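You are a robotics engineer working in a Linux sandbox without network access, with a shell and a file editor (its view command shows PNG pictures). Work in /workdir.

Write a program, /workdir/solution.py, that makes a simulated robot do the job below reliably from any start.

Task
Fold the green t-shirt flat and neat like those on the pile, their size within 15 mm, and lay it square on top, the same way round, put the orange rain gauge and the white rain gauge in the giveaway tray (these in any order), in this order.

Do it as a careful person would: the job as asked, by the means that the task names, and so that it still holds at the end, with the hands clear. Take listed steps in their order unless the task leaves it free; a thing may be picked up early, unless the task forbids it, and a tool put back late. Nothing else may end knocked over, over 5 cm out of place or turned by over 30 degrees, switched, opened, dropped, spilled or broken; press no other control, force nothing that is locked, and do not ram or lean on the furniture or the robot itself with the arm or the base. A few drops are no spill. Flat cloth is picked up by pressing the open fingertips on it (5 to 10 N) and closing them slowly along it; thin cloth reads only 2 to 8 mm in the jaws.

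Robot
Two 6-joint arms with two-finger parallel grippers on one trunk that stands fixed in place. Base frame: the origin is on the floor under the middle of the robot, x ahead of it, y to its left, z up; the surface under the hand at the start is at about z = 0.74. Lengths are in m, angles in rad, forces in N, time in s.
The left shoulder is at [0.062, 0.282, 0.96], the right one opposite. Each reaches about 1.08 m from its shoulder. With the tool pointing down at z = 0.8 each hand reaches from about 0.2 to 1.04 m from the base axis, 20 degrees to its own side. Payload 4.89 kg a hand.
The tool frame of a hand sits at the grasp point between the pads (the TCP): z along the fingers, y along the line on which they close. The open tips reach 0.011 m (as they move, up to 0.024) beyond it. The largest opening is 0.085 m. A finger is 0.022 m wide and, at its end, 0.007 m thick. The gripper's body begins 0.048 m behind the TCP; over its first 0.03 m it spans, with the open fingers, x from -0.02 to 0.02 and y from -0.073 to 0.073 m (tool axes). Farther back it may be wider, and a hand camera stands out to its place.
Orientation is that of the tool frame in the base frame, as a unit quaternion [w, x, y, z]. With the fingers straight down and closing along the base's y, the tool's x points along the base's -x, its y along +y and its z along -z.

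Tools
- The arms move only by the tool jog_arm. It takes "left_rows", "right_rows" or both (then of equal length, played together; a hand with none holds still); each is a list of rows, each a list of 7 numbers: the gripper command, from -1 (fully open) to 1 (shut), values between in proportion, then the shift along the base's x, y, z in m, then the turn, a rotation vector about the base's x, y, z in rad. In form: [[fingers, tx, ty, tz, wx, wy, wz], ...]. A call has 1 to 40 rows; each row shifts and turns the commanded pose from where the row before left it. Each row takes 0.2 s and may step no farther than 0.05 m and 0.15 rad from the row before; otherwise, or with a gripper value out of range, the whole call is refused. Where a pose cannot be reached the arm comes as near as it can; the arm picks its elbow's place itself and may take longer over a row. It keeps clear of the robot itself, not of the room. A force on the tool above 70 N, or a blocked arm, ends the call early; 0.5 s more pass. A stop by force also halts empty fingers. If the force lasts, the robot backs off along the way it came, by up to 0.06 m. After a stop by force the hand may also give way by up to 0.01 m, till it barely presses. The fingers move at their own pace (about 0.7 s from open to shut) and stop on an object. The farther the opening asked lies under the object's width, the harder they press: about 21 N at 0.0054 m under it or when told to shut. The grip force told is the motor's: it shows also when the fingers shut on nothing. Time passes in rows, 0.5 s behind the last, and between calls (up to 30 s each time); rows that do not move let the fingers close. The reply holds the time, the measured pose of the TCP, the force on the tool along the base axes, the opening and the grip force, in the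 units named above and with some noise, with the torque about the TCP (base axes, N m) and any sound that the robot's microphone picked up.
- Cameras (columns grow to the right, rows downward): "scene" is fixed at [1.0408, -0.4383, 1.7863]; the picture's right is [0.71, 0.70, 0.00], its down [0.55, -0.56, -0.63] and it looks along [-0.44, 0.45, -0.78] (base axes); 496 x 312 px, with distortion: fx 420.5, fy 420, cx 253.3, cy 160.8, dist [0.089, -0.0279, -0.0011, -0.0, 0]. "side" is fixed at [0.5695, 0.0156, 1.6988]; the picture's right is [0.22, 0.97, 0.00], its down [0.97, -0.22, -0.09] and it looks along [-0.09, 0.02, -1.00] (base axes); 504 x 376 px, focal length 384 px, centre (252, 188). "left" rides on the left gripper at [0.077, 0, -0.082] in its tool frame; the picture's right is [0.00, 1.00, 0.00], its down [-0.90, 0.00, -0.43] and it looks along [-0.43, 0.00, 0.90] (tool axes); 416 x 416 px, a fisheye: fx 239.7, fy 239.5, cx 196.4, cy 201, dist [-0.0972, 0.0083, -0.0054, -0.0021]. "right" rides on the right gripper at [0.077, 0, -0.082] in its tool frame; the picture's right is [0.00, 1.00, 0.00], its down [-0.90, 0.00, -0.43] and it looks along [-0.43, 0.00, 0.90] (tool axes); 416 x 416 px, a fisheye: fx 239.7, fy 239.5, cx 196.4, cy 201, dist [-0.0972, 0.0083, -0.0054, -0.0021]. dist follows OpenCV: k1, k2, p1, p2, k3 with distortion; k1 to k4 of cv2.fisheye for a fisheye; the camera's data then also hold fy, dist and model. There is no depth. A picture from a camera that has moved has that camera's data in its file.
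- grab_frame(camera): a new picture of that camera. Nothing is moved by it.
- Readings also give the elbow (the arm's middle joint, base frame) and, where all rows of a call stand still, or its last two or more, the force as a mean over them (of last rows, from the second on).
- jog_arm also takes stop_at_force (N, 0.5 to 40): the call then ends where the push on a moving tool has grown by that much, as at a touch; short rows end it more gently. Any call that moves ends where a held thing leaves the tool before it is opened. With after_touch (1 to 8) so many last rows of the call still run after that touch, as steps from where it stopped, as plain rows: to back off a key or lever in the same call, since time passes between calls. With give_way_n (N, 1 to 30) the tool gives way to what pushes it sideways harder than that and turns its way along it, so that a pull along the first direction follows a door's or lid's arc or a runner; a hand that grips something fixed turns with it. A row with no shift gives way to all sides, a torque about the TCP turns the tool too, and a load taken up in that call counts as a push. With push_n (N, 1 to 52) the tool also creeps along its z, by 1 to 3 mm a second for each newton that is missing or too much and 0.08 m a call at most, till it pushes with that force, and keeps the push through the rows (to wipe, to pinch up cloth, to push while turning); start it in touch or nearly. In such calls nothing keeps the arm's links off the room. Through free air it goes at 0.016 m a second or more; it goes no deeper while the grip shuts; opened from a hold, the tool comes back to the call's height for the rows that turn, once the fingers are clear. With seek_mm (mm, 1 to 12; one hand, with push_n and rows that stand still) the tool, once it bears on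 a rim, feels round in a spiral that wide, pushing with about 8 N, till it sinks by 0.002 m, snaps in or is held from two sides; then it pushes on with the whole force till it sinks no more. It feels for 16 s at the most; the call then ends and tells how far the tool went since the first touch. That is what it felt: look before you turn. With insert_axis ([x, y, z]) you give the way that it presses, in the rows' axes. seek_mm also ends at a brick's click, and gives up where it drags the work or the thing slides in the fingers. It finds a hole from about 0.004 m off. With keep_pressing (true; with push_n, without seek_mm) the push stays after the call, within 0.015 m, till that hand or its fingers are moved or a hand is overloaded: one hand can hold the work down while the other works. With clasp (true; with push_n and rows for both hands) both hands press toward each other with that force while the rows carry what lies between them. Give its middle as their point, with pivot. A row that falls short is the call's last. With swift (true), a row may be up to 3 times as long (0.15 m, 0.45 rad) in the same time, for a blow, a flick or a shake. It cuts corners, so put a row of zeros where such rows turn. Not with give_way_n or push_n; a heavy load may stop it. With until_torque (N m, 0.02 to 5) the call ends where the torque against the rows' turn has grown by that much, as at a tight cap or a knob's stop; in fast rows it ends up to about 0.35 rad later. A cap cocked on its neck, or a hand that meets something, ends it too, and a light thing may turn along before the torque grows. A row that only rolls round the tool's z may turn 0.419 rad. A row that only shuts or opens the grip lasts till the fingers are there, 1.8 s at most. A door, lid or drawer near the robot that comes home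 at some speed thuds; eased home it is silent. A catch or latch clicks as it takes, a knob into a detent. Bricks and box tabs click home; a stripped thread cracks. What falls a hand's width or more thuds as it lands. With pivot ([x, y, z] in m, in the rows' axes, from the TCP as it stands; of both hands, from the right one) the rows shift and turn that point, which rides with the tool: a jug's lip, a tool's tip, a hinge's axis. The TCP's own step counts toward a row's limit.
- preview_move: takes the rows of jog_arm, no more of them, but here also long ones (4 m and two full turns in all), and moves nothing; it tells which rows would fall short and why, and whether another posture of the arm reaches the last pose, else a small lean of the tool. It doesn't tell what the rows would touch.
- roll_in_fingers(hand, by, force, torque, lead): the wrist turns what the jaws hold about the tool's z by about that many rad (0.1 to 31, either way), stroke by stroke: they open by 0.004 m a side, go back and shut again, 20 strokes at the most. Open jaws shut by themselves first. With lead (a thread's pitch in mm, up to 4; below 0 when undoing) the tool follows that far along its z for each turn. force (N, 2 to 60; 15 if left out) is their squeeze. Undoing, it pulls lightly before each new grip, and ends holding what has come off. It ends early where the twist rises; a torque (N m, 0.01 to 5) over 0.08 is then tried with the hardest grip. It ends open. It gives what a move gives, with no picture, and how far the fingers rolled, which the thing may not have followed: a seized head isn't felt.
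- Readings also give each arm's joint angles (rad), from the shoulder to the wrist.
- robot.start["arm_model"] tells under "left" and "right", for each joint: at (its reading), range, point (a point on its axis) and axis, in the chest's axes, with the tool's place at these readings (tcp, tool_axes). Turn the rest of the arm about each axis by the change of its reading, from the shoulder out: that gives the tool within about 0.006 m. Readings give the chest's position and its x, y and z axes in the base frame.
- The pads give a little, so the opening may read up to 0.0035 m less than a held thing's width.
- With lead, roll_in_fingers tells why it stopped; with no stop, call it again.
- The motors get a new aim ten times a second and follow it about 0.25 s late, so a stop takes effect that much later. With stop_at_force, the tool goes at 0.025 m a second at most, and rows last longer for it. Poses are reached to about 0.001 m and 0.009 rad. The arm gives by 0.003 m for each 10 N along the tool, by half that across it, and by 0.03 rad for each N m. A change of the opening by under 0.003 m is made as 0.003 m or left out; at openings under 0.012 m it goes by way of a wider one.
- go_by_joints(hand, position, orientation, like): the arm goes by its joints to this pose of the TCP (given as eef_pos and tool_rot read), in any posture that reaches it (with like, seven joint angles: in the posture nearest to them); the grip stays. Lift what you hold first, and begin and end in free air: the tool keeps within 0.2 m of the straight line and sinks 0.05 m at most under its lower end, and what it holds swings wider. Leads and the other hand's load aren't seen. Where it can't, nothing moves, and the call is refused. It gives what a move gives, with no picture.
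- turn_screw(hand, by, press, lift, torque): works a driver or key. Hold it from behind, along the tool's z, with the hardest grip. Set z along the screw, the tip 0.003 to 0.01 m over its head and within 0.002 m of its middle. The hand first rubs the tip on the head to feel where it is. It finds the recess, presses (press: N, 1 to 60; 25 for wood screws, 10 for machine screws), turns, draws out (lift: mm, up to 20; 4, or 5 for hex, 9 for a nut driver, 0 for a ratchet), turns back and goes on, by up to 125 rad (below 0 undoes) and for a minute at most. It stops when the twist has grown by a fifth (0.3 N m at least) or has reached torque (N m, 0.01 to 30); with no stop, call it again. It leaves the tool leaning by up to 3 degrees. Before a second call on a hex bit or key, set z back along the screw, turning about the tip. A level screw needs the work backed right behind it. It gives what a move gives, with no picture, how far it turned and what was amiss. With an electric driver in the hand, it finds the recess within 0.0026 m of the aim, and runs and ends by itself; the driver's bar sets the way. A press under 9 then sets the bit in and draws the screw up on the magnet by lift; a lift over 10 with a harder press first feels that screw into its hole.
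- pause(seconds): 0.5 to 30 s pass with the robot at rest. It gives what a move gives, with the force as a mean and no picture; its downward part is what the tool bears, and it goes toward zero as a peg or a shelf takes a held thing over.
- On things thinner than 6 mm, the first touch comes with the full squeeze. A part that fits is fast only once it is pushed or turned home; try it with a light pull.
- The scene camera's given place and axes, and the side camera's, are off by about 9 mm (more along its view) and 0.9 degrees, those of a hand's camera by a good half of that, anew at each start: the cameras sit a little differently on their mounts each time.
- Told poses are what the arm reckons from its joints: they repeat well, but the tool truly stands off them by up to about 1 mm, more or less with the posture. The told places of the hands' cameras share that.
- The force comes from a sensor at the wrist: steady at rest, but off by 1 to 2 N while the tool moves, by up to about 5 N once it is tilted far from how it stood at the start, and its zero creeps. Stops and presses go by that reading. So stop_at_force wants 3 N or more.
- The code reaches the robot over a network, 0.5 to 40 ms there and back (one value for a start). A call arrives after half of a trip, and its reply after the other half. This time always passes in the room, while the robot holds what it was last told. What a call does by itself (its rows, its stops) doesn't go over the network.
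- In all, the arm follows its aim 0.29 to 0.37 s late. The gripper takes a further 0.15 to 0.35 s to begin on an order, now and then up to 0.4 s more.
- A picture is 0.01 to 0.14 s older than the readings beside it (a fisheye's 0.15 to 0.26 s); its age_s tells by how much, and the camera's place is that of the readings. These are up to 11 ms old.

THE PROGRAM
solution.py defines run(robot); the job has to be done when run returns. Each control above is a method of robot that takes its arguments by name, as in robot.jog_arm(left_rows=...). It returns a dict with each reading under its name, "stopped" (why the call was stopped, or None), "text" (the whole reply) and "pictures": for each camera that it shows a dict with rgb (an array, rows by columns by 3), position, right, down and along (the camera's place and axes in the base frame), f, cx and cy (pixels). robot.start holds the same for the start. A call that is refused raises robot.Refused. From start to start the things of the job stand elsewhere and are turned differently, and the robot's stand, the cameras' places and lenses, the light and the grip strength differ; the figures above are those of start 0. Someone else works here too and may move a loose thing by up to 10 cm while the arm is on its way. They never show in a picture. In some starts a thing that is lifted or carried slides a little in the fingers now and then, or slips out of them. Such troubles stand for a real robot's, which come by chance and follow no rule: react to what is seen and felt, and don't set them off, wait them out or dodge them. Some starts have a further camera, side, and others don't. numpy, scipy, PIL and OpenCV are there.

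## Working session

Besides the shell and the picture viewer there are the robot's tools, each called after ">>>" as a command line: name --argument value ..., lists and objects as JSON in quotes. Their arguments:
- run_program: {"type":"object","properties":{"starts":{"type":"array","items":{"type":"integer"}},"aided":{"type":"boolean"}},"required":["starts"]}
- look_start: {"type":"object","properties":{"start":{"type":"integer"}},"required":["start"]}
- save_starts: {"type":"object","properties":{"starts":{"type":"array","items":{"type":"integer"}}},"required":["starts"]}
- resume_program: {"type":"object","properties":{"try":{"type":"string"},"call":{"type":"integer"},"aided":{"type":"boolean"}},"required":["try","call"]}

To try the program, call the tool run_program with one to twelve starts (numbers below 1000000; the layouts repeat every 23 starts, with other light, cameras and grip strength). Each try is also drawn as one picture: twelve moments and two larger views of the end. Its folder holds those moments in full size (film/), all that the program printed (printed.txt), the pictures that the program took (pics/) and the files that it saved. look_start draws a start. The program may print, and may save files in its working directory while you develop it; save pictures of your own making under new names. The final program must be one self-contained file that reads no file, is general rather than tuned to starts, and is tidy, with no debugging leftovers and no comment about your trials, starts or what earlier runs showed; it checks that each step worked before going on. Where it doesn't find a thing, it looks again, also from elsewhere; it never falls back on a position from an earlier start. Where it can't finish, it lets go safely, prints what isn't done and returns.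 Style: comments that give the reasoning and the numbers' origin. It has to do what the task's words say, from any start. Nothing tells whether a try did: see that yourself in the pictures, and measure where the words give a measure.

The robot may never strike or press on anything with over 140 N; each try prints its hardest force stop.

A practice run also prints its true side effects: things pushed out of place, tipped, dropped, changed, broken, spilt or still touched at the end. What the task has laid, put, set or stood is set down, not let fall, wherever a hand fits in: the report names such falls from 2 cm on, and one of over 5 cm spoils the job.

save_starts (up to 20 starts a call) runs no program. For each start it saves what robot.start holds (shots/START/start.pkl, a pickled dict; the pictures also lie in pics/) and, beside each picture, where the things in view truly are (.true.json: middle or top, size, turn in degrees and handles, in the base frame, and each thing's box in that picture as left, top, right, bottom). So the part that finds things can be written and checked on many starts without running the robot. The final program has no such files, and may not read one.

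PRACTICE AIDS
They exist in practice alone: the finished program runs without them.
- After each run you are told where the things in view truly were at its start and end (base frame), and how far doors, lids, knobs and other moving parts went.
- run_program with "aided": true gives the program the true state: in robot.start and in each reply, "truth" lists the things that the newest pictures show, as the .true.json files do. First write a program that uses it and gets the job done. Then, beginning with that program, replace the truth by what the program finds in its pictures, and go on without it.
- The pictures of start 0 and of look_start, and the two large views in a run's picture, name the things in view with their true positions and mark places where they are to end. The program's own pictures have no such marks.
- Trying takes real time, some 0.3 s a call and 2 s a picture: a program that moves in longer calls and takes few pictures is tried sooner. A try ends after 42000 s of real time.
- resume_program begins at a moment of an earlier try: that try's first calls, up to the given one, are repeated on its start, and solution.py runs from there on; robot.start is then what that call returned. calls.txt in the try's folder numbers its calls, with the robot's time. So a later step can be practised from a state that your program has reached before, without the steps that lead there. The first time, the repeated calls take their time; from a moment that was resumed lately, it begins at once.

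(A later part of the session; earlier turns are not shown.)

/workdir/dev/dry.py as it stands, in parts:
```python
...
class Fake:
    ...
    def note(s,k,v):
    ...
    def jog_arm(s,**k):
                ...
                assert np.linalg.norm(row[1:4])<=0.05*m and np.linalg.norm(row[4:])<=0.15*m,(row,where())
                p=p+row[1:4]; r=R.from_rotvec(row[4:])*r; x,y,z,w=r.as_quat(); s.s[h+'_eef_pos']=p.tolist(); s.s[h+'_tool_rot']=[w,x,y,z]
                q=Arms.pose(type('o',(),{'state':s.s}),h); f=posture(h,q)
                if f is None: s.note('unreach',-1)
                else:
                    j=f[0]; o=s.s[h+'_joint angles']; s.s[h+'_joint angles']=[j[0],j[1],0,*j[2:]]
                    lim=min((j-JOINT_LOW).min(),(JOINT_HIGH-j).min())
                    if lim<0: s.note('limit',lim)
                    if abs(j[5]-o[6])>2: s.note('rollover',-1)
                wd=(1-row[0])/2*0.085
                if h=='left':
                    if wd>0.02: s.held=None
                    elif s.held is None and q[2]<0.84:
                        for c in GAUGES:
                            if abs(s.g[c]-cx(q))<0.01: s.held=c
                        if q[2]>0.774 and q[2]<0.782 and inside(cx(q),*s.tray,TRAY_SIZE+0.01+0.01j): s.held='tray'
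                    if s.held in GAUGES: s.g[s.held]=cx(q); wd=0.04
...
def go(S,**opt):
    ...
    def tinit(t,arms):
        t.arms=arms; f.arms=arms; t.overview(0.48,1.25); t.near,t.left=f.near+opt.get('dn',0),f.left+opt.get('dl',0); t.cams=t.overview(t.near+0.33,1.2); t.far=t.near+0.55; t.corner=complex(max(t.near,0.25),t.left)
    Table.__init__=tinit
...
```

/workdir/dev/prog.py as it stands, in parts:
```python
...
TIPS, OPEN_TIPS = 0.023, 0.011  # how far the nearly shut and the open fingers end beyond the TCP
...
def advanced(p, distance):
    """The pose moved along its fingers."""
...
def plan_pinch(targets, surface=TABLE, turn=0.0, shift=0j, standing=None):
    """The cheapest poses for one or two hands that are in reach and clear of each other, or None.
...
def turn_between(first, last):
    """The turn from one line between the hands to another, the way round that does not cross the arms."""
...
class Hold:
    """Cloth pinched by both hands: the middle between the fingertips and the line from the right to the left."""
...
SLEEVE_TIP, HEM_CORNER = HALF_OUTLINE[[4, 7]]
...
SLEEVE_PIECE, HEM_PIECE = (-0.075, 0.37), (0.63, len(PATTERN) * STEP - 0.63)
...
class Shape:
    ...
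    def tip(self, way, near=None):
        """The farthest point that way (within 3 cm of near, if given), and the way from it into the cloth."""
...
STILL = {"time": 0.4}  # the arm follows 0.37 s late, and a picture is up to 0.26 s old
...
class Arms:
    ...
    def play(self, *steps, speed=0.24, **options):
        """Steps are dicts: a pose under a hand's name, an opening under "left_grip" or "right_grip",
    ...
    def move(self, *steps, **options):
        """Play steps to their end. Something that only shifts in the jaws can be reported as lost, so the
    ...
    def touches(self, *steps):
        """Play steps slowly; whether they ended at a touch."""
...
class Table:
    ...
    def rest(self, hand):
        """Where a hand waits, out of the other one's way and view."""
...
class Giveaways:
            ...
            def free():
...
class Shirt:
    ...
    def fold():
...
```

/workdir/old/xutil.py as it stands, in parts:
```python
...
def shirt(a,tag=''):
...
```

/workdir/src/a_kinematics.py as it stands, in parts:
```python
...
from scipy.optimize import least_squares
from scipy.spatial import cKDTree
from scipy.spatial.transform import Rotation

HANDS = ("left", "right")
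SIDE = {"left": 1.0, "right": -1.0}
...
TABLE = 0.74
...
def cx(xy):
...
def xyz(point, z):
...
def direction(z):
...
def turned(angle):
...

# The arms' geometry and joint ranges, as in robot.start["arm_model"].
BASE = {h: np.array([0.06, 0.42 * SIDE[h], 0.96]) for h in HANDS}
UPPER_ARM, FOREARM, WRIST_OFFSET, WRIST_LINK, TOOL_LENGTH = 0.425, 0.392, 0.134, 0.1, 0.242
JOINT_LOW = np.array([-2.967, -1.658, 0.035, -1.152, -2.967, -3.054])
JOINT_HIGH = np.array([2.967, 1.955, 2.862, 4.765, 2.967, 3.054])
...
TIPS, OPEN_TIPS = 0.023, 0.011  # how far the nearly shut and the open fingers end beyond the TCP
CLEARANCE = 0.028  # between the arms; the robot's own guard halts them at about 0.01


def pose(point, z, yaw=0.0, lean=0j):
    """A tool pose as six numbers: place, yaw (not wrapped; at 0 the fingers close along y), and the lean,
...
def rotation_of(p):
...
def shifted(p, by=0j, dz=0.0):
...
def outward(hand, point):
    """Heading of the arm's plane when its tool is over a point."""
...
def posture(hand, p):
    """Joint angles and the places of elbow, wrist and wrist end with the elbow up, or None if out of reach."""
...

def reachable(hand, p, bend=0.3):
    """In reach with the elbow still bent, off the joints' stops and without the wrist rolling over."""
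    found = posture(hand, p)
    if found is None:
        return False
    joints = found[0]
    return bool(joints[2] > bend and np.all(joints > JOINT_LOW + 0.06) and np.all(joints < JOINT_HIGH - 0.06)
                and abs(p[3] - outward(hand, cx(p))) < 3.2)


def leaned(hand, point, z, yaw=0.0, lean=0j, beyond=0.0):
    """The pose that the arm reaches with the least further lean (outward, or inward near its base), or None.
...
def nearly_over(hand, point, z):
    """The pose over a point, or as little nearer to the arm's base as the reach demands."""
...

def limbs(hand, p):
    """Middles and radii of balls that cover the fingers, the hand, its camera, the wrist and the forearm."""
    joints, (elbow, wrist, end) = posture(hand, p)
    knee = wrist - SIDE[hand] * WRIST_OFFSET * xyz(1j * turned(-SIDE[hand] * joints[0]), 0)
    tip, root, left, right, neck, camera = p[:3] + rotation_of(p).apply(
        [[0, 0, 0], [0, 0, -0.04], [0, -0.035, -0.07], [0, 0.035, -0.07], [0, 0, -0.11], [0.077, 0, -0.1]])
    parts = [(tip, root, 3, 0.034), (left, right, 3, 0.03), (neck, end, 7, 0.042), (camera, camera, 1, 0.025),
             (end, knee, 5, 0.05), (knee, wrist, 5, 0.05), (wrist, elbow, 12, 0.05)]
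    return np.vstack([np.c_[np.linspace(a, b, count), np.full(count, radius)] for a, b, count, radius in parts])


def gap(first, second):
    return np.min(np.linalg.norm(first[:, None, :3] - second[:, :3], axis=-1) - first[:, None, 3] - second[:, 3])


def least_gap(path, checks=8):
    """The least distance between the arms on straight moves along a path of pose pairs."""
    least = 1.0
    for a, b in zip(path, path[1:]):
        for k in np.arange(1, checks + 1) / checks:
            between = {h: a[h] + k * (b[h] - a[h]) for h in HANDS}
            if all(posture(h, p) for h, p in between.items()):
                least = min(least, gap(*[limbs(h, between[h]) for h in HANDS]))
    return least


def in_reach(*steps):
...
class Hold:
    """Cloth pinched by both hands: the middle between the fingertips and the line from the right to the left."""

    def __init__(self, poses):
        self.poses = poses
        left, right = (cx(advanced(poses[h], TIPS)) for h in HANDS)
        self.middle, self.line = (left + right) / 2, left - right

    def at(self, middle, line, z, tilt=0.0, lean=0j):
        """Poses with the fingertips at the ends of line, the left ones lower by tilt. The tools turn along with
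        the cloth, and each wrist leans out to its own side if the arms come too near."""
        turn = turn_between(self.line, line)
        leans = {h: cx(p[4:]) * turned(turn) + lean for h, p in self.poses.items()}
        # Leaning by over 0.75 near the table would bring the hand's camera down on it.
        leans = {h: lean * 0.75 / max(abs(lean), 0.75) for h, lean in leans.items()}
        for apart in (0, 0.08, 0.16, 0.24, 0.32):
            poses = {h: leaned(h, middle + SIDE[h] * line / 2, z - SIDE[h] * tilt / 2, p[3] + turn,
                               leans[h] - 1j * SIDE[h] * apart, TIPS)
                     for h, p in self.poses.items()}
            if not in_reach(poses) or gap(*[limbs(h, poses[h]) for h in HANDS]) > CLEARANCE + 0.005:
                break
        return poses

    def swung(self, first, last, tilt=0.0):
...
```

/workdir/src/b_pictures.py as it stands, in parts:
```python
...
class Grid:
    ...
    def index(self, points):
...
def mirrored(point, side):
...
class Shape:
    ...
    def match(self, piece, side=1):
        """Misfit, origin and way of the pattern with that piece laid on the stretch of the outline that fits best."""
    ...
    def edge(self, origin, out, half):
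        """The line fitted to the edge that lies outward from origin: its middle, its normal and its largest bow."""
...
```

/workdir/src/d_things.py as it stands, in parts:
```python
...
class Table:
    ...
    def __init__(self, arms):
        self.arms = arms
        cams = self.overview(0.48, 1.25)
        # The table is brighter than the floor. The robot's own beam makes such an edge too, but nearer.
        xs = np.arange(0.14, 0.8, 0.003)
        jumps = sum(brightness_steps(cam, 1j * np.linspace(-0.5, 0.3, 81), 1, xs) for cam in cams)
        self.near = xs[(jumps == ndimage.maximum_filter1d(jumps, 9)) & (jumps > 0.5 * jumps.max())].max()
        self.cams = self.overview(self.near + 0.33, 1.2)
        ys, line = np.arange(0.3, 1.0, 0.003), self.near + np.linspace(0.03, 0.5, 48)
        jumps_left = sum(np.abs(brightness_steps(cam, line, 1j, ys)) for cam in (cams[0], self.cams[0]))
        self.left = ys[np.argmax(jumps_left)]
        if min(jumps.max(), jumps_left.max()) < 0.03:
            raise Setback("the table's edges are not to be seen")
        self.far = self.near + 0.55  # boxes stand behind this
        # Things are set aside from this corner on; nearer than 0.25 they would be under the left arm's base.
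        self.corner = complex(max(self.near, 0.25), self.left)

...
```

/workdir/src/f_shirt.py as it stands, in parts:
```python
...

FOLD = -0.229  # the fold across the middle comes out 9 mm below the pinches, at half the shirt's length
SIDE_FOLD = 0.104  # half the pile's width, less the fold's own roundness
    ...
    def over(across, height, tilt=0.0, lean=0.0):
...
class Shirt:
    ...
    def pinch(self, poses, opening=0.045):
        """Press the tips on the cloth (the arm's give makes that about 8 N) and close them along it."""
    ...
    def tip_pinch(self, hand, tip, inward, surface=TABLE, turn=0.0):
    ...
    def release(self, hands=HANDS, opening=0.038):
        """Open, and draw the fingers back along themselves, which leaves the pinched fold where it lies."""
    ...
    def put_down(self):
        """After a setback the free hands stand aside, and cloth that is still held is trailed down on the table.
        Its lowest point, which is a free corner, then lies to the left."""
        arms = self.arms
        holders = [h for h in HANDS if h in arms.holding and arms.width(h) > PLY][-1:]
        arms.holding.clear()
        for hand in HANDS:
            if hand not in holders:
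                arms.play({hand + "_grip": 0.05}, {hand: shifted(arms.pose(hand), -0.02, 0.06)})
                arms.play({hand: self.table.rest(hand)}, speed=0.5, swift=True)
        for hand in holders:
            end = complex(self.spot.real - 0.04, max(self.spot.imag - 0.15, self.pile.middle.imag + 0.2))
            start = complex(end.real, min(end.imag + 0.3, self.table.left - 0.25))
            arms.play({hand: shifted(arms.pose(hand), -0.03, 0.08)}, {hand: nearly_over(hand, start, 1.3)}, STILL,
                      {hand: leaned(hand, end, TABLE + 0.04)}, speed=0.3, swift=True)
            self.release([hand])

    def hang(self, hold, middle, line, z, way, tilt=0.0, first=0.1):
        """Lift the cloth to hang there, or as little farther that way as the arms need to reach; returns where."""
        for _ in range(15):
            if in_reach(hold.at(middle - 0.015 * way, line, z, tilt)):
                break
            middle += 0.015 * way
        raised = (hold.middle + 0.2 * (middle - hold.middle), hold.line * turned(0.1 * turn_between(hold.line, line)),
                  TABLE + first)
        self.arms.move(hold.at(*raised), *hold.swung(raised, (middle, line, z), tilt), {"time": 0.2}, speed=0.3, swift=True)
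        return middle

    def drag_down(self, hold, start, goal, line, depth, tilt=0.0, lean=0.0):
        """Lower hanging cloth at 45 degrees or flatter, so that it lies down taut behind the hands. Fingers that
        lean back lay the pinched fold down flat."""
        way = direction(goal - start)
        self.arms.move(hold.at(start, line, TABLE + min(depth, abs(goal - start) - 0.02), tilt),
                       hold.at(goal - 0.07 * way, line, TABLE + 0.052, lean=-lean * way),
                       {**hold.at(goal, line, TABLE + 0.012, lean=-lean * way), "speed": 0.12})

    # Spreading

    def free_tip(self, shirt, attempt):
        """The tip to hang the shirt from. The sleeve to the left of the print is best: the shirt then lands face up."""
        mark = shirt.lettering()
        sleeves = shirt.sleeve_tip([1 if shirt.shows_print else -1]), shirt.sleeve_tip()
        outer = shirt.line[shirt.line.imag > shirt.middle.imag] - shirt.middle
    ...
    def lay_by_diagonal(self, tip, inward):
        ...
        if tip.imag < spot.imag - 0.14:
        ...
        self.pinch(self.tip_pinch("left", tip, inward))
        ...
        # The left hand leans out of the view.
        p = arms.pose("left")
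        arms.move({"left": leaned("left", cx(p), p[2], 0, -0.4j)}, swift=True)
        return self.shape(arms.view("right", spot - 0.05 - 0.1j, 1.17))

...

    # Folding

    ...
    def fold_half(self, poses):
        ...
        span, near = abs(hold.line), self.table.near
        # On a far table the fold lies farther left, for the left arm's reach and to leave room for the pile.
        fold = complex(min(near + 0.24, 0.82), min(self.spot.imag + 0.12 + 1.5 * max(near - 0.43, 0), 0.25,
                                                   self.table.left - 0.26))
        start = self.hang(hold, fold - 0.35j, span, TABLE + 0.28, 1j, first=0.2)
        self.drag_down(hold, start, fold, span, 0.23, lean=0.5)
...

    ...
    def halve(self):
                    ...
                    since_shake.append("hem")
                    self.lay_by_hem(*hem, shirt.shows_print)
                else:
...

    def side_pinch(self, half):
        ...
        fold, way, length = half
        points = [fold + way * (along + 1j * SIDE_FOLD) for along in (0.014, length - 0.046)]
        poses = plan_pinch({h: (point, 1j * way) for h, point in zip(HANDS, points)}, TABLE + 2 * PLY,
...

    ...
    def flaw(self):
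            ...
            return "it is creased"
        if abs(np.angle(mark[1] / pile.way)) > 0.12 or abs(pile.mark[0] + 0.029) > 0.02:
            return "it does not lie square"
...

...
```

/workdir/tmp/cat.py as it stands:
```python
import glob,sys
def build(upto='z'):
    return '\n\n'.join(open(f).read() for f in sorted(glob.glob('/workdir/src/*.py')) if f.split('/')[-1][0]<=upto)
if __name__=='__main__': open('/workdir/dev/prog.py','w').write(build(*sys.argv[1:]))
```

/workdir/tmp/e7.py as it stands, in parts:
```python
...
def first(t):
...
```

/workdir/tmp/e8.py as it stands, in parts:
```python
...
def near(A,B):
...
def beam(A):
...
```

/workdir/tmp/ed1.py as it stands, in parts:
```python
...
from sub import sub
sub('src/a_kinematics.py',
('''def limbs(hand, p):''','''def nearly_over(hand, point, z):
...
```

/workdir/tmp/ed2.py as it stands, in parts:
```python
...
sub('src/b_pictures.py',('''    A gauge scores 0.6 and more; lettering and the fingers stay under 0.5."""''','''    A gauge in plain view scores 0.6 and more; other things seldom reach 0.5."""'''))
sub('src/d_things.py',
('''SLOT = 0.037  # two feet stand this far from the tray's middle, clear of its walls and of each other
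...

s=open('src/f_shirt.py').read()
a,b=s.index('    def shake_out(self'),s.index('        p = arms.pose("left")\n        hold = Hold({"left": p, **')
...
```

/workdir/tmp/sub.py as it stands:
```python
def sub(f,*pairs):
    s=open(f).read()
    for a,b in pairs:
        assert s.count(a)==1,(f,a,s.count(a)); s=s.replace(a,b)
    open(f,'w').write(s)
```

```bash
cd /workdir && grep -A16 "jog#143" runs/022_start54/log.txt | cut -c1-170; grep -A9 "jog#107" runs/022_start56/log.txt | cut -c1-170;  grep -A9 "jog#123" runs/022_start43/log.txt | cut -c1-170; grep -A7 "jog#172" runs/022_start40/log.txt | cut -c1-170
```

```text
  jog#143 t=200.0 halve>lay_by_hem>hang L [0.592 0.274 1.232] 0.0032 R [0.295 0.276 1.238] 0.0041 F 1 0  
SETBACK ('an arm fell short',) halve>lay_by_hem>hang
Once more: an arm fell short
  jog#144 t=201.8 halve>put_down L [0.573 0.275 1.291] 0.0500 R [0.296 0.276 1.238] 0.0041 F 1 1  
  jog#145 t=203.1 halve>put_down L [0.499 0.42  1.041] 0.0500 R [0.295 0.276 1.238] 0.0041 F 1 1  
  jog#146 t=204.2 halve>put_down L [0.499 0.42  1.04 ] 0.0500 R [0.272 0.275 1.3  ] 0.0041 F 0 1  
  jog#147 t=207.1 halve>put_down>release L [0.499 0.42  1.04 ] 0.0500 R [0.27  0.272 1.385] 0.0379 F 0 3  
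  jog#148 t=208.9 halve>look>view>travel L [0.5   0.42  1.039] 0.0500 R [ 0.456 -0.001  1.13 ] 0.0848 F 0 1  
SHIRT halve open 0.17 own [[0.337, 0.252, 0.747], [0.25, 0.245, 0.816], [0.234, 0.37, 0.748], [0.328, 0.362, 0.741]] neck [0.253, 0.216, 0.741] top 0.85
  jog#150 t=211.0 halve>look>view>travel L [0.5  0.42 1.04] 0.0500 R [0.304 0.297 1.129] 0.0848 F 0 1  
SHIRT halve open 0.17 own [[0.337, 0.252, 0.747], [0.25, 0.245, 0.816], [0.234, 0.37, 0.748], [0.328, 0.362, 0.741]] neck [0.253, 0.216, 0.741] top 0.85
  jog#152 t=212.9 halve>shake_out>lay_by_diagonal>pinch>travel L [0.5   0.42  1.041] 0.0500 R [0.238 0.354 0.868] 0.0448 F 1 0  
SETBACK ('an arm fell short',) halve>shake_out>lay_by_diagonal>pinch>travel
Once more: an arm fell short
  jog#153 t=214.1 halve>put_down L [0.484 0.42  1.09 ] 0.0500 R [0.238 0.354 0.868] 0.0448 F 1 0  
  jog#154 t=215.0 halve>put_down L [0.5   0.419 1.04 ] 0.0500 R [0.238 0.354 0.868] 0.0448 F 0 1  
  jog#155 t=216.8 halve>put_down L [0.5  0.42 1.04] 0.0500 R [0.236 0.355 0.874] 0.0500 F 0 1  
  jog#107 t=156.5 halve>shake_out>drag_down L [0.384 0.381 0.819] 0.0028 R [0.293 0.054 0.815] 0.0040 F 1 1  
SETBACK ('an arm fell short',) halve>shake_out>drag_down
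Once more: an arm fell short
  jog#108 t=158.7 halve>put_down L [0.364 0.382 0.879] 0.0500 R [0.293 0.054 0.815] 0.0040 F 1 0  
  jog#109 t=160.2 halve>put_down L [0.5   0.648 1.04 ] 0.0500 R [0.293 0.054 0.815] 0.0040 F 1 0  
  jog#110 t=165.7 halve>put_down L [0.5   0.648 1.04 ] 0.0500 R [0.428 0.005 0.78 ] 0.0040 F 1 1  
  jog#111 t=167.8 halve>put_down>release L [0.5   0.648 1.04 ] 0.0500 R [0.428 0.004 0.865] 0.0380 F 1 0  
  jog#112 t=169.5 halve>look>view>travel L [0.5   0.648 1.04 ] 0.0500 R [0.468 0.154 1.129] 0.0852 F 1 1  
SHIRT halve open 0.24 own [[0.538, 0.413, 0.742], [0.416, 0.176, 0.749], [0.418, -0.003, 0.755], [0.514, 0.257, 0.741]] neck [0.401, 0.157, 0.744] top 0.839
  jog#114 t=177.0 halve>shake_out>lay_by_diagonal>pinch>travel L [0.5   0.648 1.04 ] 0.0500 R [0.525 0.396 0.768] 0.0036 F 1 9  
  jog#123 t=172.5 halve>lay_by_hem>drag_down L [0.973 0.302 0.815] 0.0032 R [0.68  0.316 0.804] 0.0041 F 1 1  
SETBACK ('an arm fell short',) halve>lay_by_hem>drag_down
Once more: an arm fell short
  jog#124 t=174.3 halve>put_down L [0.953 0.302 0.875] 0.0500 R [0.68  0.316 0.804] 0.0041 F 1 1  
  jog#125 t=176.9 halve>put_down L [0.75  0.637 1.04 ] 0.0504 R [0.68  0.316 0.803] 0.0041 F 1 1  
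  jog#126 t=182.2 halve>put_down L [0.751 0.637 1.04 ] 0.0504 R [ 0.8   -0.046  0.781] 0.0041 F 1 1  
  jog#127 t=184.0 halve>put_down>release L [0.751 0.637 1.04 ] 0.0504 R [ 0.8   -0.046  0.866] 0.0379 F 1 1  
  jog#128 t=185.8 halve>look>view>travel L [0.75  0.639 1.04 ] 0.0504 R [0.77  0.071 1.122] 0.0853 F 1 0  
SHIRT halve open 0.29 own [[0.844, 0.168, 0.802], [0.792, -0.043, 0.774], [0.85, 0.205, 0.77], [0.818, 0.149, 0.741]] neck [0.812, 0.26, 0.744] top 0.804
  jog#130 t=193.2 halve>shake_out>lay_by_diagonal>pinch>travel L [0.75  0.638 1.04 ] 0.0504 R [0.778 0.286 0.766] 0.0056 F 1 6  
  jog#172 t=294.1 halve>shake_out>release L [0.345 0.196 0.776] 0.0380 R [ 0.259 -0.131  0.793] 0.0380 F 1 1  
SETBACK ('an arm fell short',) halve>shake_out>release
Once more: an arm fell short
  jog#173 t=295.5 halve>put_down L [0.344 0.195 0.777] 0.0501 R [ 0.258 -0.131  0.793] 0.0380 F 1 1  
  jog#174 t=297.0 halve>put_down L [0.499 0.421 1.039] 0.0501 R [ 0.259 -0.131  0.793] 0.0380 F 1 1  
  jog#175 t=298.6 halve>put_down L [0.5  0.42 1.04] 0.0501 R [ 0.238 -0.132  0.852] 0.0501 F 1 1  
  jog#176 t=300.2 halve>put_down L [0.5   0.421 1.04 ] 0.0501 R [ 0.5   -0.45   1.041] 0.0501 F 0 1  
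  jog#177 t=302.0 halve>look>view>travel L [0.5  0.42 1.04] 0.0501 R [ 0.504 -0.03   1.13 ] 0.0852 F 0 1  
```

```bash
cd /workdir && cat > tmp/s1.py <<'E'
import sys; sys.path.insert(0,'tmp')
from sub import sub
A='src/a_kinematics.py'; F='src/f_shirt.py'
s=open(A).read()
a,b=s.index('def limbs('),s.index('def least_gap(')
s=s[:a]+s[b:]
s=s.replace('''def reachable(hand, p, bend=0.3):
    """In reach with the elbow still bent, off the joints' stops and without the wrist rolling over."""
    found = posture(hand, p)
    if found is None:
        return False
    joints = found[0]
    return bool(joints[2] > bend and np.all(joints > JOINT_LOW + 0.06) and np.all(joints < JOINT_HIGH - 0.06)
                and abs(p[3] - outward(hand, cx(p))) < 3.2)
''','''def limbs(hand, p):
    """Middles and radii of the balls that cover the arm."""
    joints, (elbow, wrist, end) = posture(hand, p)
    inward = -SIDE[hand] * WRIST_OFFSET * xyz(1j * turned(-SIDE[hand] * joints[0]), 0)
    points = np.vstack([p[:3] + rotation_of(p).apply(HAND_POINTS), end, wrist + inward, wrist, elbow, elbow + inward,
                        BASE[hand] + inward])
    return np.c_[BALL_WEIGHTS @ points, BALL_RADII]


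def gap(first, second):
    return np.min(cdist(first[:, :3], second[:, :3]) - first[:, 3:] - second[:, 3])


def reachable(hand, p, bend=0.3):
    """In reach with the elbow still bent, off the joints' stops, without the wrist rolling over, and with the hand
    clear of its own upper arm and of the beam."""
    found = posture(hand, p)
    if found is None or abs(p[3] - outward(hand, cx(p))) > 3.2:
        return False
    joints = found[0]
    if joints[2] < bend or np.any(joints < JOINT_LOW + 0.06) or np.any(joints > JOINT_HIGH - 0.06):
        return False
    balls = limbs(hand, p)
    return bool(gap(balls[HAND_BALLS], np.vstack([balls[UPPER_ARM_BALLS], BEAM])) > 0.02)
''')
open(A,'w').write(s)
sub(A,('from scipy.spatial import cKDTree\n','from scipy.spatial import cKDTree\nfrom scipy.spatial.distance import cdist\n'),
('''as in robot.start["arm_model"].''','''as in robot.start["arm_model"]; the shoulder's range is cut where the
# elbow would meet the mast behind it.'''),
('[-2.967, -1.658,','[-2.967, -0.9,'),
('''CLEARANCE = 0.028  # between the arms; the robot's own guard halts them at about 0.01
''','''
# An arm is covered by rows of balls between its points (first, last, count, radius): fingers, palm, the hand's
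# body, camera, two wrist links, forearm and upper arm. The robot's own guard halts an arm when these balls are
# about 0.01 from each other or from the beam that carries the arms, as preview_move tells.
HAND_POINTS = [[0, 0, 0], [0, 0, -0.04], [0, -0.035, -0.07], [0, 0.035, -0.07], [0, 0, -0.11], [0.077, 0, -0.1]]
BALL_ROWS = ((0, 1, 3, 0.034), (2, 3, 3, 0.03), (4, 6, 7, 0.042), (5, 5, 1, 0.025), (6, 7, 5, 0.05), (7, 8, 5, 0.05),
             (8, 9, 12, 0.05), (10, 11, 9, 0.09))
BALL_WEIGHTS = np.vstack([np.linspace(*np.eye(12)[[first, last]], count) for first, last, count, _ in BALL_ROWS])
BALL_RADII = np.concatenate([[radius] * count for *_, count, radius in BALL_ROWS])
HAND_BALLS, UPPER_ARM_BALLS = slice(19), slice(-9, None)
BEAM = np.array([[0.12, y, 0.77, 0.045] for y in np.linspace(-0.52, 0.52, 41)])
CLEARANCE = 0.028
'''),
('''and each wrist leans out to its own side if the arms come too near."""''','''and each wrist leans out to its own side if the arms come too near. A pose that cannot be is None."""'''),
('''            if not in_reach(poses) or gap(*[limbs(h, poses[h]) for h in HANDS]) > CLEARANCE + 0.005:
                break
        return poses
''','''            room = gap(*[limbs(h, poses[h]) for h in HANDS]) if in_reach(poses) else 0
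            if room > most:
                best, most = poses, room
            if room == 0 or room > CLEARANCE + 0.005:
                break
        return best

    def nearest(self, way, middle, *args, **options):
        """That middle, or as little farther that way as the hands need to be there with some reach to spare."""
        middles = middle + way * np.arange(0, 0.23, 0.01)
        return next((m for m in middles if in_reach(self.at(m - 0.01 * way, *args, **options))), middle)
'''),
('''        for apart in (0, 0.08''','''        best, most = dict.fromkeys(HANDS), CLEARANCE - 0.012
        for apart in (0, 0.08'''))
sub(F,('FOLD = -0.229  # the fold across the middle comes out 9 mm below the pinches, at half the shirt\'s length','FOLD = -0.2325  # the fold across the middle comes out 6 mm below the pinches, at half the shirt\'s length'),
('length - 0.046','length - 0.045'),('pile.mark[0] + 0.029','pile.mark[0] + 0.026'),
('''        for _ in range(15):
            if in_reach(hold.at(middle - 0.015 * way, line, z, tilt)):
                break
            middle += 0.015 * way
''','''        middle = hold.nearest(way, middle, line, z, tilt)
'''),
('''        for hand in HANDS:
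            if hand not in holders:
                arms.play({hand + "_grip": 0.05}, {hand: shifted(arms.pose(hand), -0.02, 0.06)})
                arms.play({hand: self.table.rest(hand)}, speed=0.5, swift=True)
''','''        free = [h for h in HANDS if h not in holders]
        arms.play({h + "_grip": 0.05 for h in free})
        for hand in free + holders:
            p = arms.pose(hand)
            arms.play({hand: shifted(p, 0.03 * direction(self.spot - cx(p)), 0.07)})
        # One arm may be in the other's way, so the first has a second turn.
        for hand in free[1:] + free:
            arms.play({hand: self.table.rest(hand)}, speed=0.5, swift=True)
'''),
('''{hand: shifted(arms.pose(hand), -0.03, 0.08)}, {hand: nearly_over(hand, start, 1.3)}, STILL,
                      {hand: leaned(hand, end, TABLE + 0.04)}, speed=0.3, swift=True)''','''{hand: nearly_over(hand, start, 1.3)}, STILL, {hand: leaned(hand, end, TABLE + 0.04)},
                      speed=0.3, swift=True)'''))
E
python tmp/s1.py && python tmp/cat.py && cat > tmp/e11.py <<'E'
import sys,time; sys.path[:0]=['/workdir/tmp']
from e7 import *
G=[];ok=[];FN=0;early=[]
for tag,p,g,t in D:
    f=first(t)
    if f and ('meet' not in f[2] or f[0]<2): continue
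    def room(q): return gap(*[limbs(h,q[h]) for h in HANDS]) if all(reachable(h,q[h],0.05) for h in HANDS) else -1
    if f:
        r=room(p[f[0]]); G.append(r)
        if r>0.014: print(tag,f[2][-12:],'%.3f'%r,p[f[0]]['left'],p[f[0]]['right'],g)
        if tag[:4]=='beam': early.append(f[0]-next((i for i,q in enumerate(p) if room(q)<0.016),99))
    else: ok.append(min(room(q) for q in p[1:]))
print(np.percentile([g for g in G if g>-1],[0,10,50,90,100])*1e3,np.percentile(early,[0,10,50,90,100])*8,np.mean(np.array(ok)<0.016))
q=pose(0.5+0j,0.8); t=time.time(); [reachable('left',q) for _ in range(1000)]; print(time.time()-t)
E
python tmp/e11.py
```

```text
beam right he other arm 0.034 [0.55 0.55 1.04 0.   0.   0.  ] [0.21 0.15 1.25 1.57 0.2  0.  ] 0.0
beam right he other arm 0.025 [0.55 0.55 1.04 0.   0.   0.  ] [0.2  0.15 1.25 0.   0.   0.  ] 0.0
beam left robot's body 0.244 [ 0.22  0.07  0.77 -0.8   0.    0.  ] [ 0.55 -0.55  1.04  0.    0.    0.  ] 0.04
beam left he other arm 0.023 [ 0.18 -0.15  1.25  0.   -0.3   0.  ] [ 0.55 -0.55  1.04  0.    0.    0.  ] 0.04
[-51.43 -26.56 -10.4    3.42 244.45] [-584.    8.   32.   64.   96.] 0.3237704918032787
0.1953110694885254
```

```bash
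cd /workdir && cat > tmp/s1.py <<'E'
import sys; sys.path.insert(0,'tmp')
from sub import sub
F='src/f_shirt.py'
s=open(F).read()
a,b=s.index('    def drag_down('),s.index('    # Spreading')
s=s[:a]+'''    def drag_down(self, hold, start, goal, line, depth, tilt=0.0, turn=0.0, lean=0.0):
        """Lower hanging cloth at 45 degrees or flatter, so that it lies down taut behind the hands. Fingers that
        lean back lay the pinched fold down flat."""
        way, last = direction(goal - start), line * turned(turn)
        goal = hold.nearest(-way, goal, last, TABLE + 0.012, lean=-lean * way)
        self.arms.move(hold.at(start, line, TABLE + min(depth, abs(goal - start) + abs(last - line) / 2 - 0.02), tilt),
                       hold.at(goal - 0.07 * way, last, TABLE + 0.052, lean=-lean * way),
                       {**hold.at(goal, last, TABLE + 0.012, lean=-lean * way), "speed": 0.12})

'''+s[b:]
a,b=s.index('''        p = arms.pose("left")
        hold = Hold({"left": p,'''),s.index('    # Folding')
s=s[:a]+'''        hem = cx(advanced(arms.pose("left"), TIPS))
        hold = Hold({"left": pose(hem, TABLE),
                     **self.pinch(self.tip_pinch("right", tip, inward, turn=turn_between(hem - tip, 1j)))})
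        span, z, tilt = 0.335, TABLE + 0.507, 0.04
        start = self.hang(hold, spot + 0.33 - 0.01j, 0.28j, z, -1, tilt)
        if arms.touches(hold.at(start, 1j * span, z, tilt)):
            span = abs(cx(arms.pose("left") - arms.pose("right"))) - 0.025
        # The line from the sleeve's tip to the hem's corner slants by 0.28 against the side seam.
        goal = complex(max(start.real - 0.55, self.table.near - 0.01), spot.imag + 0.04)
        self.drag_down(hold, start, goal, 1j * span, 0.497, tilt, -0.28)
        self.release()

    def hem_pinch(self, shirt):
        """Poses at both corners of an open shirt's straight hem, or None. Which hand takes which corner decides
        the face that comes up. The open shirt covers 0.18 square metres, a doubled one under 0.125."""
        misfit, origin, way = shirt.match(HEM_PIECE)
        left, right = (shirt.tip(way * (1j * side - 1), origin + way * mirrored(HEM_CORNER, side))[0]
                       + way * (0.022 - 0.02j * side) for side in ((1, -1) if shirt.shows_print else (-1, 1)))
        if misfit > 0.0105 or shirt.area < 0.125 or min(left.real, right.real) < self.table.near + 0.01:
            return None
        return plan_pinch({"left": (left, way), "right": (right, way)}, turn=turn_between(left - right, 1j))

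    def lay_by_hem(self, poses):
        """Hung from its hem the shirt sheds every fold. It is drawn toward the robot, on a far table till the hem
        hangs over the edge."""
        hold = Hold(self.pinch(poses))
        line = 1j * min(abs(hold.line) + 0.005, 0.32)
        start = self.hang(hold, self.spot + 0.32, line, TABLE + 0.5, -1)
        self.drag_down(hold, start, start - min(0.52, start.real - self.table.near + 0.09), line, 0.455)
        self.release()

'''+s[b:]
open(F,'w').write(s)
sub(F,('self.lay_by_hem(*hem, shirt.shows_print)','self.lay_by_hem(hem)'))
sub('dev/dry.py',("""                    if abs(j[5]-o[6])>2""","""                    B=limbs(h,q); g=gap(B[HAND_BALLS],np.vstack([B[UPPER_ARM_BALLS],BEAM]))
                    if g<0.015: s.note('self',g)
                    if abs(j[5]-o[6])>2"""))
E
python tmp/s1.py && python tmp/cat.py && time python dev/dry.py 2>&1 | cut -c1-230
```

```text
0 | 0.4 | OK | t=210 calls=129 pics=63 cpu=1 | end 0.006 0.00 | pile 0.65 -0.53 0.40 -> 0.64 -0.31 -0.10
1 | 0.3 | OK | t=209 calls=128 pics=62 cpu=4 | end 0.000 -0.00 | pile 0.51 -0.61 -0.07 -> 0.50 -0.31 0.10
2 | 0.55 | OK | t=218 calls=129 pics=63 cpu=1 | end 0.000 0.00 | pile 0.86 -0.69 -0.47 -> 0.85 -0.25 -0.40
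3 | 0.4 | OK | t=214 calls=129 pics=63 cpu=1 | end 0.010 0.00 | pile 0.64 -0.70 0.45 -> 0.62 -0.36 -0.30
4 | 0.4 | OK | t=217 calls=133 pics=64 cpu=1 | end 0.002 -0.00 | pile 0.69 -0.65 -0.33 -> 0.68 -0.35 -0.40
5 | 0.6 | OK | t=220 calls=133 pics=64 cpu=2 | end 0.000 0.00 | pile 0.93 -0.56 -0.05 -> 0.86 -0.24 -0.40
6 | 0.25 | OK | t=212 calls=128 pics=62 cpu=6 | end 0.000 0.00 | pile 0.48 -0.56 -0.12 -> 0.52 -0.30 -0.10
7 | 0.3 | OK | t=210 calls=127 pics=61 cpu=1 | end 0.010 0.00 | pile 0.60 -0.58 -0.35 -> 0.62 -0.38 -0.40
8 | 0.2 | OK | t=221 calls=132 pics=63 cpu=6 | end 0.005 0.00 | pile 0.47 -0.72 0.40 -> 0.48 -0.28 0.10
       gauge -0.001 set_aside:930>slide_tray:911
       gap 0.021 halve:1383>fold_half:1354>release:1185
9 | 0.35 | OK | t=211 calls=128 pics=62 cpu=2 | end 0.007 0.00 | pile 0.57 -0.65 0.28 -> 0.59 -0.35 -0.20
10 | 0.2 | OK | t=203 calls=123 pics=60 cpu=1 | end 0.000 -0.07 | pile 0.47 -0.32 0.37 -> 0.46 -0.23 0.10
       limit -0.012 __init__:982><genexpr>:982>calibrate:675>travel:645
       gap 0.009 halve:1383>fold_half:1354>release:1185
11 | 0.4 | OK | t=208 calls=128 pics=62 cpu=1 | end 0.001 0.00 | pile 0.68 -0.50 0.37 -> 0.66 -0.30 -0.10
12 | 0.45 | OK | t=214 calls=129 pics=63 cpu=1 | end 0.000 0.00 | pile 0.63 -0.78 0.00 -> 0.63 -0.38 -0.40
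13 | 0.4 | OK | t=207 calls=127 pics=61 cpu=1 | end 0.001 0.00 | pile 0.65 -0.49 -0.26 -> 0.64 -0.37 -0.40
14 | 0.25 | OK | t=220 calls=132 pics=63 cpu=5 | end 0.003 -0.00 | pile 0.50 -0.65 0.38 -> 0.50 -0.31 0.10
       gauge -0.001 set_aside:930>slide_tray:911
15 | 0.4 | OK | t=211 calls=128 pics=62 cpu=1 | end 0.000 -0.03 | pile 0.68 -0.47 0.49 -> 0.64 -0.29 -0.00
16 | 0.25 | OK | t=211 calls=126 pics=60 cpu=2 | end 0.000 -0.00 | pile 0.54 -0.50 -0.38 -> 0.60 -0.36 -0.30
       gauge 0.01 restore_tray:938>slide_tray:909
17 | 0.25 | OK | t=217 calls=129 pics=63 cpu=2 | end 0.000 0.00 | pile 0.57 -0.77 -0.19 -> 0.60 -0.35 -0.20
       gauge -0.001 set_aside:930>slide_tray:911
18 | 0.25 | OK | t=209 calls=125 pics=59 cpu=4 | end 0.001 0.00 | pile 0.44 -0.55 0.14 -> 0.46 -0.27 0.10
       limit -0.015 __init__:982><genexpr>:982>calibrate:675>travel:645
       calright 6.0 __init__:982><genexpr>:982
19 | 0.65 | OK | t=216 calls=129 pics=63 cpu=2 | end 0.001 0.00 | pile 0.93 -0.69 0.33 -> 0.87 -0.21 -0.30
20 | 0.6 | FAIL | t=589 calls=293 pics=86 cpu=6 | end 0.000 0.00 | SETBACK a pose is out of reach @halve:1389>shake_out:1289>hang:1213 | SETBACK a pose is out of reach @halve:1389>shake_out:1289>hang:1213 | SETBACK a pose is out o
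21 | 0.35 | OK | t=212 calls=128 pics=62 cpu=3 | end 0.000 0.00 | pile 0.54 -0.67 0.14 -> 0.51 -0.31 0.10
22 | 0.55 | OK | t=224 calls=133 pics=64 cpu=1 | end 0.002 -0.00 | pile 0.80 -0.72 -0.33 -> 0.81 -0.28 -0.40
real	1m9.563s
user	1m16.742s
sys	0m0.389s
```

```bash
cd /workdir && python tmp/d1.py shake_out 20 2>&1 | sed -n 28,50p | cut -c1-200; python tmp/d1.py fold_half 10 2>&1 | cut -c1-200 | head -30; python tmp/d1.py slide_tray 8 17 16 2>&1 | cut -c1-200 | grep -A3 ":911$"; grep -h "slide_tray " runs/022_start54/log.txt runs/022_start40/log.txt | cut -c1-150
```

```text
halve:1389>shake_out:1275>lay_by_diagonal:1264>release:1185
    [ 1.01  0.26  0.79  0.05  0.25 -0.01] [ 1.01 -0.16  0.79  0.05  0.35  0.05] 0.295
    [ 1.01  0.26  0.79  0.05  0.25 -0.01] [ 1.   -0.16  0.82  0.05  0.35  0.05] 0.295
    [ 1.01  0.26  0.79  0.05  0.25 -0.01] [ 1.   -0.16  0.87  0.05  0.35  0.05] 0.299
halve:1389>shake_out:1275>lay_by_diagonal:1267
    [ 1.01  0.26  0.79  0.    0.2  -0.41] [ 1.   -0.16  0.87  0.05  0.35  0.05] 0.309
halve:1389>shake_out:1275>lay_by_diagonal:1268>view:658>travel:645
    [ 1.01  0.26  0.79  0.    0.2  -0.41] [ 0.75 -0.02  1.17  0.    0.09  0.04] 0.318
    [ 1.01  0.26  0.79  0.    0.2  -0.41] [ 0.75 -0.02  1.17  0.    0.09  0.04] 0.318
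halve:1389>shake_out:1287>pinch:1168>travel:645
    [ 1.01  0.26  0.79  0.    0.2  -0.41] [ 0.78  0.23  0.84 -1.43 -0.07  0.5 ] 0.063
    [ 1.01  0.26  0.79  0.    0.2  -0.41] [ 0.78  0.23  0.78 -1.43 -0.07  0.5 ] 0.064
    [ 1.01  0.26  0.79  0.    0.2  -0.41] [ 0.78  0.23  0.76 -1.43 -0.07  0.5 ] 0.086
    [ 1.01  0.26  0.79  0.    0.2  -0.41] [ 0.78  0.23  0.76 -1.43 -0.07  0.5 ] 0.090
halve:1389>shake_out:1289>hang:1213
    [ 1.06  0.24  0.86  0.15  0.5  -0.18] [ 0.83  0.18  0.86 -1.28 -0.06  0.69] 0.051
    [ 1.08  0.25  0.91  0.35  0.7  -0.03] [ 0.87  0.14  0.92 -1.08  0.08  0.6 ] 0.045
    [ 1.1   0.25  0.97  0.55  0.85 -0.03] [ 0.9   0.1   0.98 -0.88  0.18  0.61] 0.051
    [ 1.12  0.25  1.02  0.75  1.05 -0.03] [ 0.94  0.06  1.04 -0.69  0.41  0.62] 0.083
    {'left': None, 'right': None}
    {'left': None, 'right': None}
    {'left': None, 'right': None}
    {'left': None, 'right': None}
halve:1383>fold_half:1347>pinch:1168>travel:645
    [ 0.65  0.12  0.84 -0.    0.    0.  ] [ 0.35  0.12  0.84 -0.    0.    0.  ] 0.077
    [ 0.65  0.12  0.78 -0.    0.    0.  ] [ 0.35  0.12  0.78 -0.    0.    0.  ] 0.100
    [ 0.65  0.12  0.76 -0.    0.    0.  ] [ 0.35  0.12  0.76 -0.    0.    0.  ] 0.100
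    [ 0.65  0.12  0.76 -0.    0.    0.  ] [ 0.35  0.12  0.76 -0.    0.    0.  ] 0.100
halve:1383>fold_half:1352>hang:1213
    [ 0.63  0.07  0.96 -0.    0.    0.  ] [ 0.34  0.08  0.96 -0.    0.    0.  ] 0.100
    [ 0.61 -0.01  1.   -0.    0.    0.  ] [ 0.32 -0.01  1.   -0.    0.    0.  ] 0.104
    [ 0.59 -0.1   1.04  0.    0.    0.  ] [ 0.29 -0.1   1.04  0.    0.    0.  ] 0.111
    [ 0.59 -0.1   1.04  0.    0.    0.  ] [ 0.29 -0.1   1.04  0.    0.    0.  ] 0.119
halve:1383>fold_half:1353>drag_down:1221
    [ 0.59 -0.1   0.99  0.    0.    0.  ] [ 0.29 -0.1   0.99  0.    0.    0.  ] 0.119
    [ 0.59  0.12  0.81  0.    0.   -0.58] [ 0.29  0.12  0.81  0.    0.   -0.42] 0.038
    [ 0.59  0.2   0.77  0.    0.   -0.82] [ 0.29  0.18  0.77  0.    0.   -0.18] 0.021
halve:1383>fold_half:1354>release:1185
    [ 0.59  0.2   0.77  0.   -0.   -0.82] [ 0.29  0.18  0.77  0.    0.   -0.18] 0.021
    [ 0.59  0.22  0.79  0.   -0.   -0.82] [ 0.29  0.19  0.81  0.    0.   -0.18] 0.011
    [ 0.59  0.22  0.84  0.   -0.   -0.82] [ 0.29  0.19  0.86  0.    0.   -0.18] 0.009
10 | 0.2 | OK | t=203 calls=123 pics=60 cpu=2 | end 0.000 -0.07 | pile 0.47 -0.32 0.37 -> 0.46 -0.23 0.10
       limit -0.012 __init__:982><genexpr>:982>calibrate:675>travel:645
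       gap 0.009 halve:1383>fold_half:1354>release:1185
set_aside:930>slide_tray:911
    [0.44 0.37 0.78 1.57 0.   0.  ] [ 0.5  -0.45  1.04  0.   -0.    0.  ] 0.385
    [0.41 0.43 0.78 1.57 0.   0.  ] [ 0.5  -0.45  1.04  0.   -0.    0.  ] 0.405
    [0.41 0.43 0.78 1.57 0.   0.  ] [ 0.5  -0.45  1.04  0.   -0.    0.  ] 0.413
--
restore_tray:938>slide_tray:911
    [ 0.44  0.37  0.78 -1.59  0.    0.  ] [ 0.5  -0.45  1.04  0.    0.    0.  ] 0.404
    [ 0.58  0.22  0.78 -1.59  0.    0.  ] [ 0.5  -0.45  1.04  0.    0.    0.  ] 0.382
    [ 0.58  0.22  0.78 -1.59  0.    0.  ] [ 0.5  -0.45  1.04  0.    0.    0.  ] 0.382
--
set_aside:930>slide_tray:911
    [0.45 0.22 0.78 1.57 0.   0.  ] [ 0.5  -0.45  1.04 -0.   -0.    0.  ] 0.310
    [0.41 0.39 0.78 1.57 0.   0.  ] [ 0.5  -0.45  1.04 -0.   -0.    0.  ] 0.378
    [0.41 0.39 0.78 1.57 0.   0.  ] [ 0.5  -0.45  1.04 -0.   -0.    0.  ] 0.406
--
restore_tray:938>slide_tray:911
    [ 0.44  0.17  0.78 -2.2   0.    0.  ] [ 0.5  -0.45  1.04  0.    0.    0.  ] 0.357
    [ 0.48  0.01  0.78 -2.2   0.    0.  ] [ 0.5  -0.45  1.04  0.    0.    0.  ] 0.300
    [ 0.48  0.01  0.78 -2.2   0.    0.  ] [ 0.5  -0.45  1.04  0.    0.    0.  ] 0.300
--
set_aside:930>slide_tray:911
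    [0.4  0.41 0.78 1.57 0.   0.  ] [ 0.5  -0.45  1.04 -0.   -0.    0.  ] 0.381
    [0.4  0.58 0.78 1.57 0.   0.  ] [ 0.5  -0.45  1.04 -0.   -0.    0.  ] 0.414
    [0.4  0.58 0.78 1.57 0.   0.  ] [ 0.5  -0.45  1.04 -0.   -0.    0.  ] 0.446
--
restore_tray:938>slide_tray:911
    [0.4  0.41 0.78 1.57 0.   0.  ] [ 0.5  -0.45  1.04  0.    0.    0.  ] 0.411
    [0.41 0.24 0.78 1.57 0.   0.  ] [ 0.5  -0.45  1.04  0.    0.    0.  ] 0.376
    [0.41 0.24 0.78 1.57 0.   0.  ] [ 0.5  -0.45  1.04  0.    0.    0.  ] 0.376
--
       gauge -0.001 set_aside:930>slide_tray:911
       gap 0.021 halve:1383>fold_half:1354>release:1185
17 | 0.25 | OK | t=217 calls=129 pics=63 cpu=2 | end 0.000 0.00 | pile 0.57 -0.77 -0.19 -> 0.60 -0.35 -0.20
       gauge -0.001 set_aside:930>slide_tray:911
16 | 0.25 | OK | t=211 calls=126 pics=60 cpu=2 | end 0.000 -0.00 | pile 0.54 -0.50 -0.38 -> 0.60 -0.36 -0.30
       gauge 0.01 restore_tray:938>slide_tray:909
  jog#111 t=112.1 set_aside>slide_tray L [0.504 0.284 0.778] 0.0028 R [ 0.5  -0.45  1.04] 0.0853 F 1 1  
  jog#112 t=114.3 set_aside>slide_tray L [0.334 0.496 0.778] 0.0028 R [ 0.5  -0.45  1.04] 0.0853 F 1 0  
  jog#94 t=94.9 set_aside>slide_tray L [0.452 0.104 0.778] 0.0029 R [ 0.5  -0.45  1.04] 0.0852 F 1 1  
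  jog#95 t=97.7 set_aside>slide_tray L [0.338 0.448 0.778] 0.0029 R [ 0.5  -0.45  1.04] 0.0852 F 1 1  
```

```bash
cd /workdir && cat > tmp/s1.py <<'E'
import sys; sys.path.insert(0,'tmp')
from sub import sub
A='src/a_kinematics.py'; F='src/f_shirt.py'
sub(A,('''    """Cloth pinched by both hands: the middle between the fingertips and the line from the right to the left."""

    def __init__(self, poses):
        self.poses = poses
''','''    """Cloth pinched by both hands: the middle between the fingertips and the line from the right to the left.
    Hands that hold a fold keep the lean with which they took it; at loose corners they need not."""

    def __init__(self, poses, corners=False):
        self.poses = {h: pose(cx(p), p[2], p[3]) for h, p in poses.items()} if corners else poses
'''))
sub(F,('''        hem = cx(advanced(arms.pose("left"), TIPS))
        hold = Hold({"left": pose(hem, TABLE),
                     **self.pinch(self.tip_pinch("right", tip, inward, turn=turn_between(hem - tip, 1j)))})
''','''        hem = arms.pose("left")
        sleeve = self.pinch(self.tip_pinch("right", tip, inward, turn=turn_between(cx(hem) - tip, 1j)))
        hold = Hold({"left": hem, **sleeve}, corners=True)
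'''),('''        hold = Hold(self.pinch(poses))
        line = 1j''','''        hold = Hold(self.pinch(poses), corners=True)
        line = 1j'''),
('''        # On a far table the fold lies farther left, for the left arm's reach and to leave room for the pile.
        fold = complex(min(near + 0.24, 0.82), min(self.spot.imag + 0.12 + 1.5 * max(near - 0.43, 0), 0.25,
                                                   self.table.left - 0.26))
''','''        # On a far table the fold lies farther left, for the left arm's reach and to leave room for the pile;
        # on a near one the right hand has to stay clear of the left shoulder.
        x = np.clip(near + 0.24, 0.51, 0.82)
        fold = complex(x, min(self.spot.imag + 0.12 + 1.5 * max(near - 0.43, 0), 0.31 * x, self.table.left - 0.26))
'''))
sub('src/d_things.py',('nearer than 0.25 they','nearer than 0.29 they'),('max(self.near, 0.25)','max(self.near, 0.29)'))
sub('dev/dry.py',('max(t.near,0.25)','max(t.near,0.29)'))
E
python tmp/s1.py && python tmp/cat.py && (python dev/dry.py > tmp/o1.txt 2>&1 & python dev/dry.py hem=1 > tmp/o2.txt 2>&1; wait); for f in tmp/o1.txt tmp/o2.txt; do echo == $f; grep -B1 -E "^  |SETBACK|FAIL" $f | cut -c1-230; done
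```

```text
== tmp/o1.txt
10 | 0.2 | OK | t=205 calls=123 pics=60 cpu=2 | end 0.000 -0.07 | pile 0.47 -0.32 0.37 -> 0.46 -0.23 0.10
       limit -0.012 __init__:983><genexpr>:983>calibrate:676>travel:646
       gap 0.022 halve:1385>fold_half:1356>release:1186
--
18 | 0.25 | OK | t=209 calls=125 pics=59 cpu=4 | end 0.001 0.00 | pile 0.44 -0.55 0.14 -> 0.46 -0.27 0.10
       limit -0.015 __init__:983><genexpr>:983>calibrate:676>travel:646
       calright 6.0 __init__:983><genexpr>:983
--
20 | 0.6 | OK | t=213 calls=129 pics=63 cpu=2 | end 0.005 0.00 | pile 0.93 -0.37 -0.12 -> 0.86 -0.25 -0.40
       gap 0.021 halve:1385>fold_half:1356>release:1186
== tmp/o2.txt
5 | 0.6 | OK | t=235 calls=138 pics=65 cpu=2 | end 0.000 0.00 | pile 0.93 -0.56 -0.05 -> 0.86 -0.24 -0.40
       gap 0.024 halve:1385>fold_half:1355>drag_down:1222
--
10 | 0.2 | OK | t=219 calls=128 pics=61 cpu=2 | end 0.000 -0.07 | pile 0.47 -0.32 0.37 -> 0.46 -0.23 0.10
       limit -0.012 __init__:983><genexpr>:983>calibrate:676>travel:646
       gap 0.02 halve:1388>lay_by_hem:1311>pinch:1169>travel:646
--
18 | 0.25 | OK | t=224 calls=130 pics=60 cpu=5 | end 0.001 0.00 | pile 0.44 -0.55 0.14 -> 0.46 -0.27 0.10
       limit -0.015 __init__:983><genexpr>:983>calibrate:676>travel:646
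       calright 6.0 __init__:983><genexpr>:983
--
20 | 0.6 | OK | t=229 calls=135 pics=65 cpu=2 | end 0.005 0.00 | pile 0.93 -0.37 -0.12 -> 0.86 -0.25 -0.40
       gap 0.014 halve:1388>lay_by_hem:1311>pinch:1169>travel:646
```

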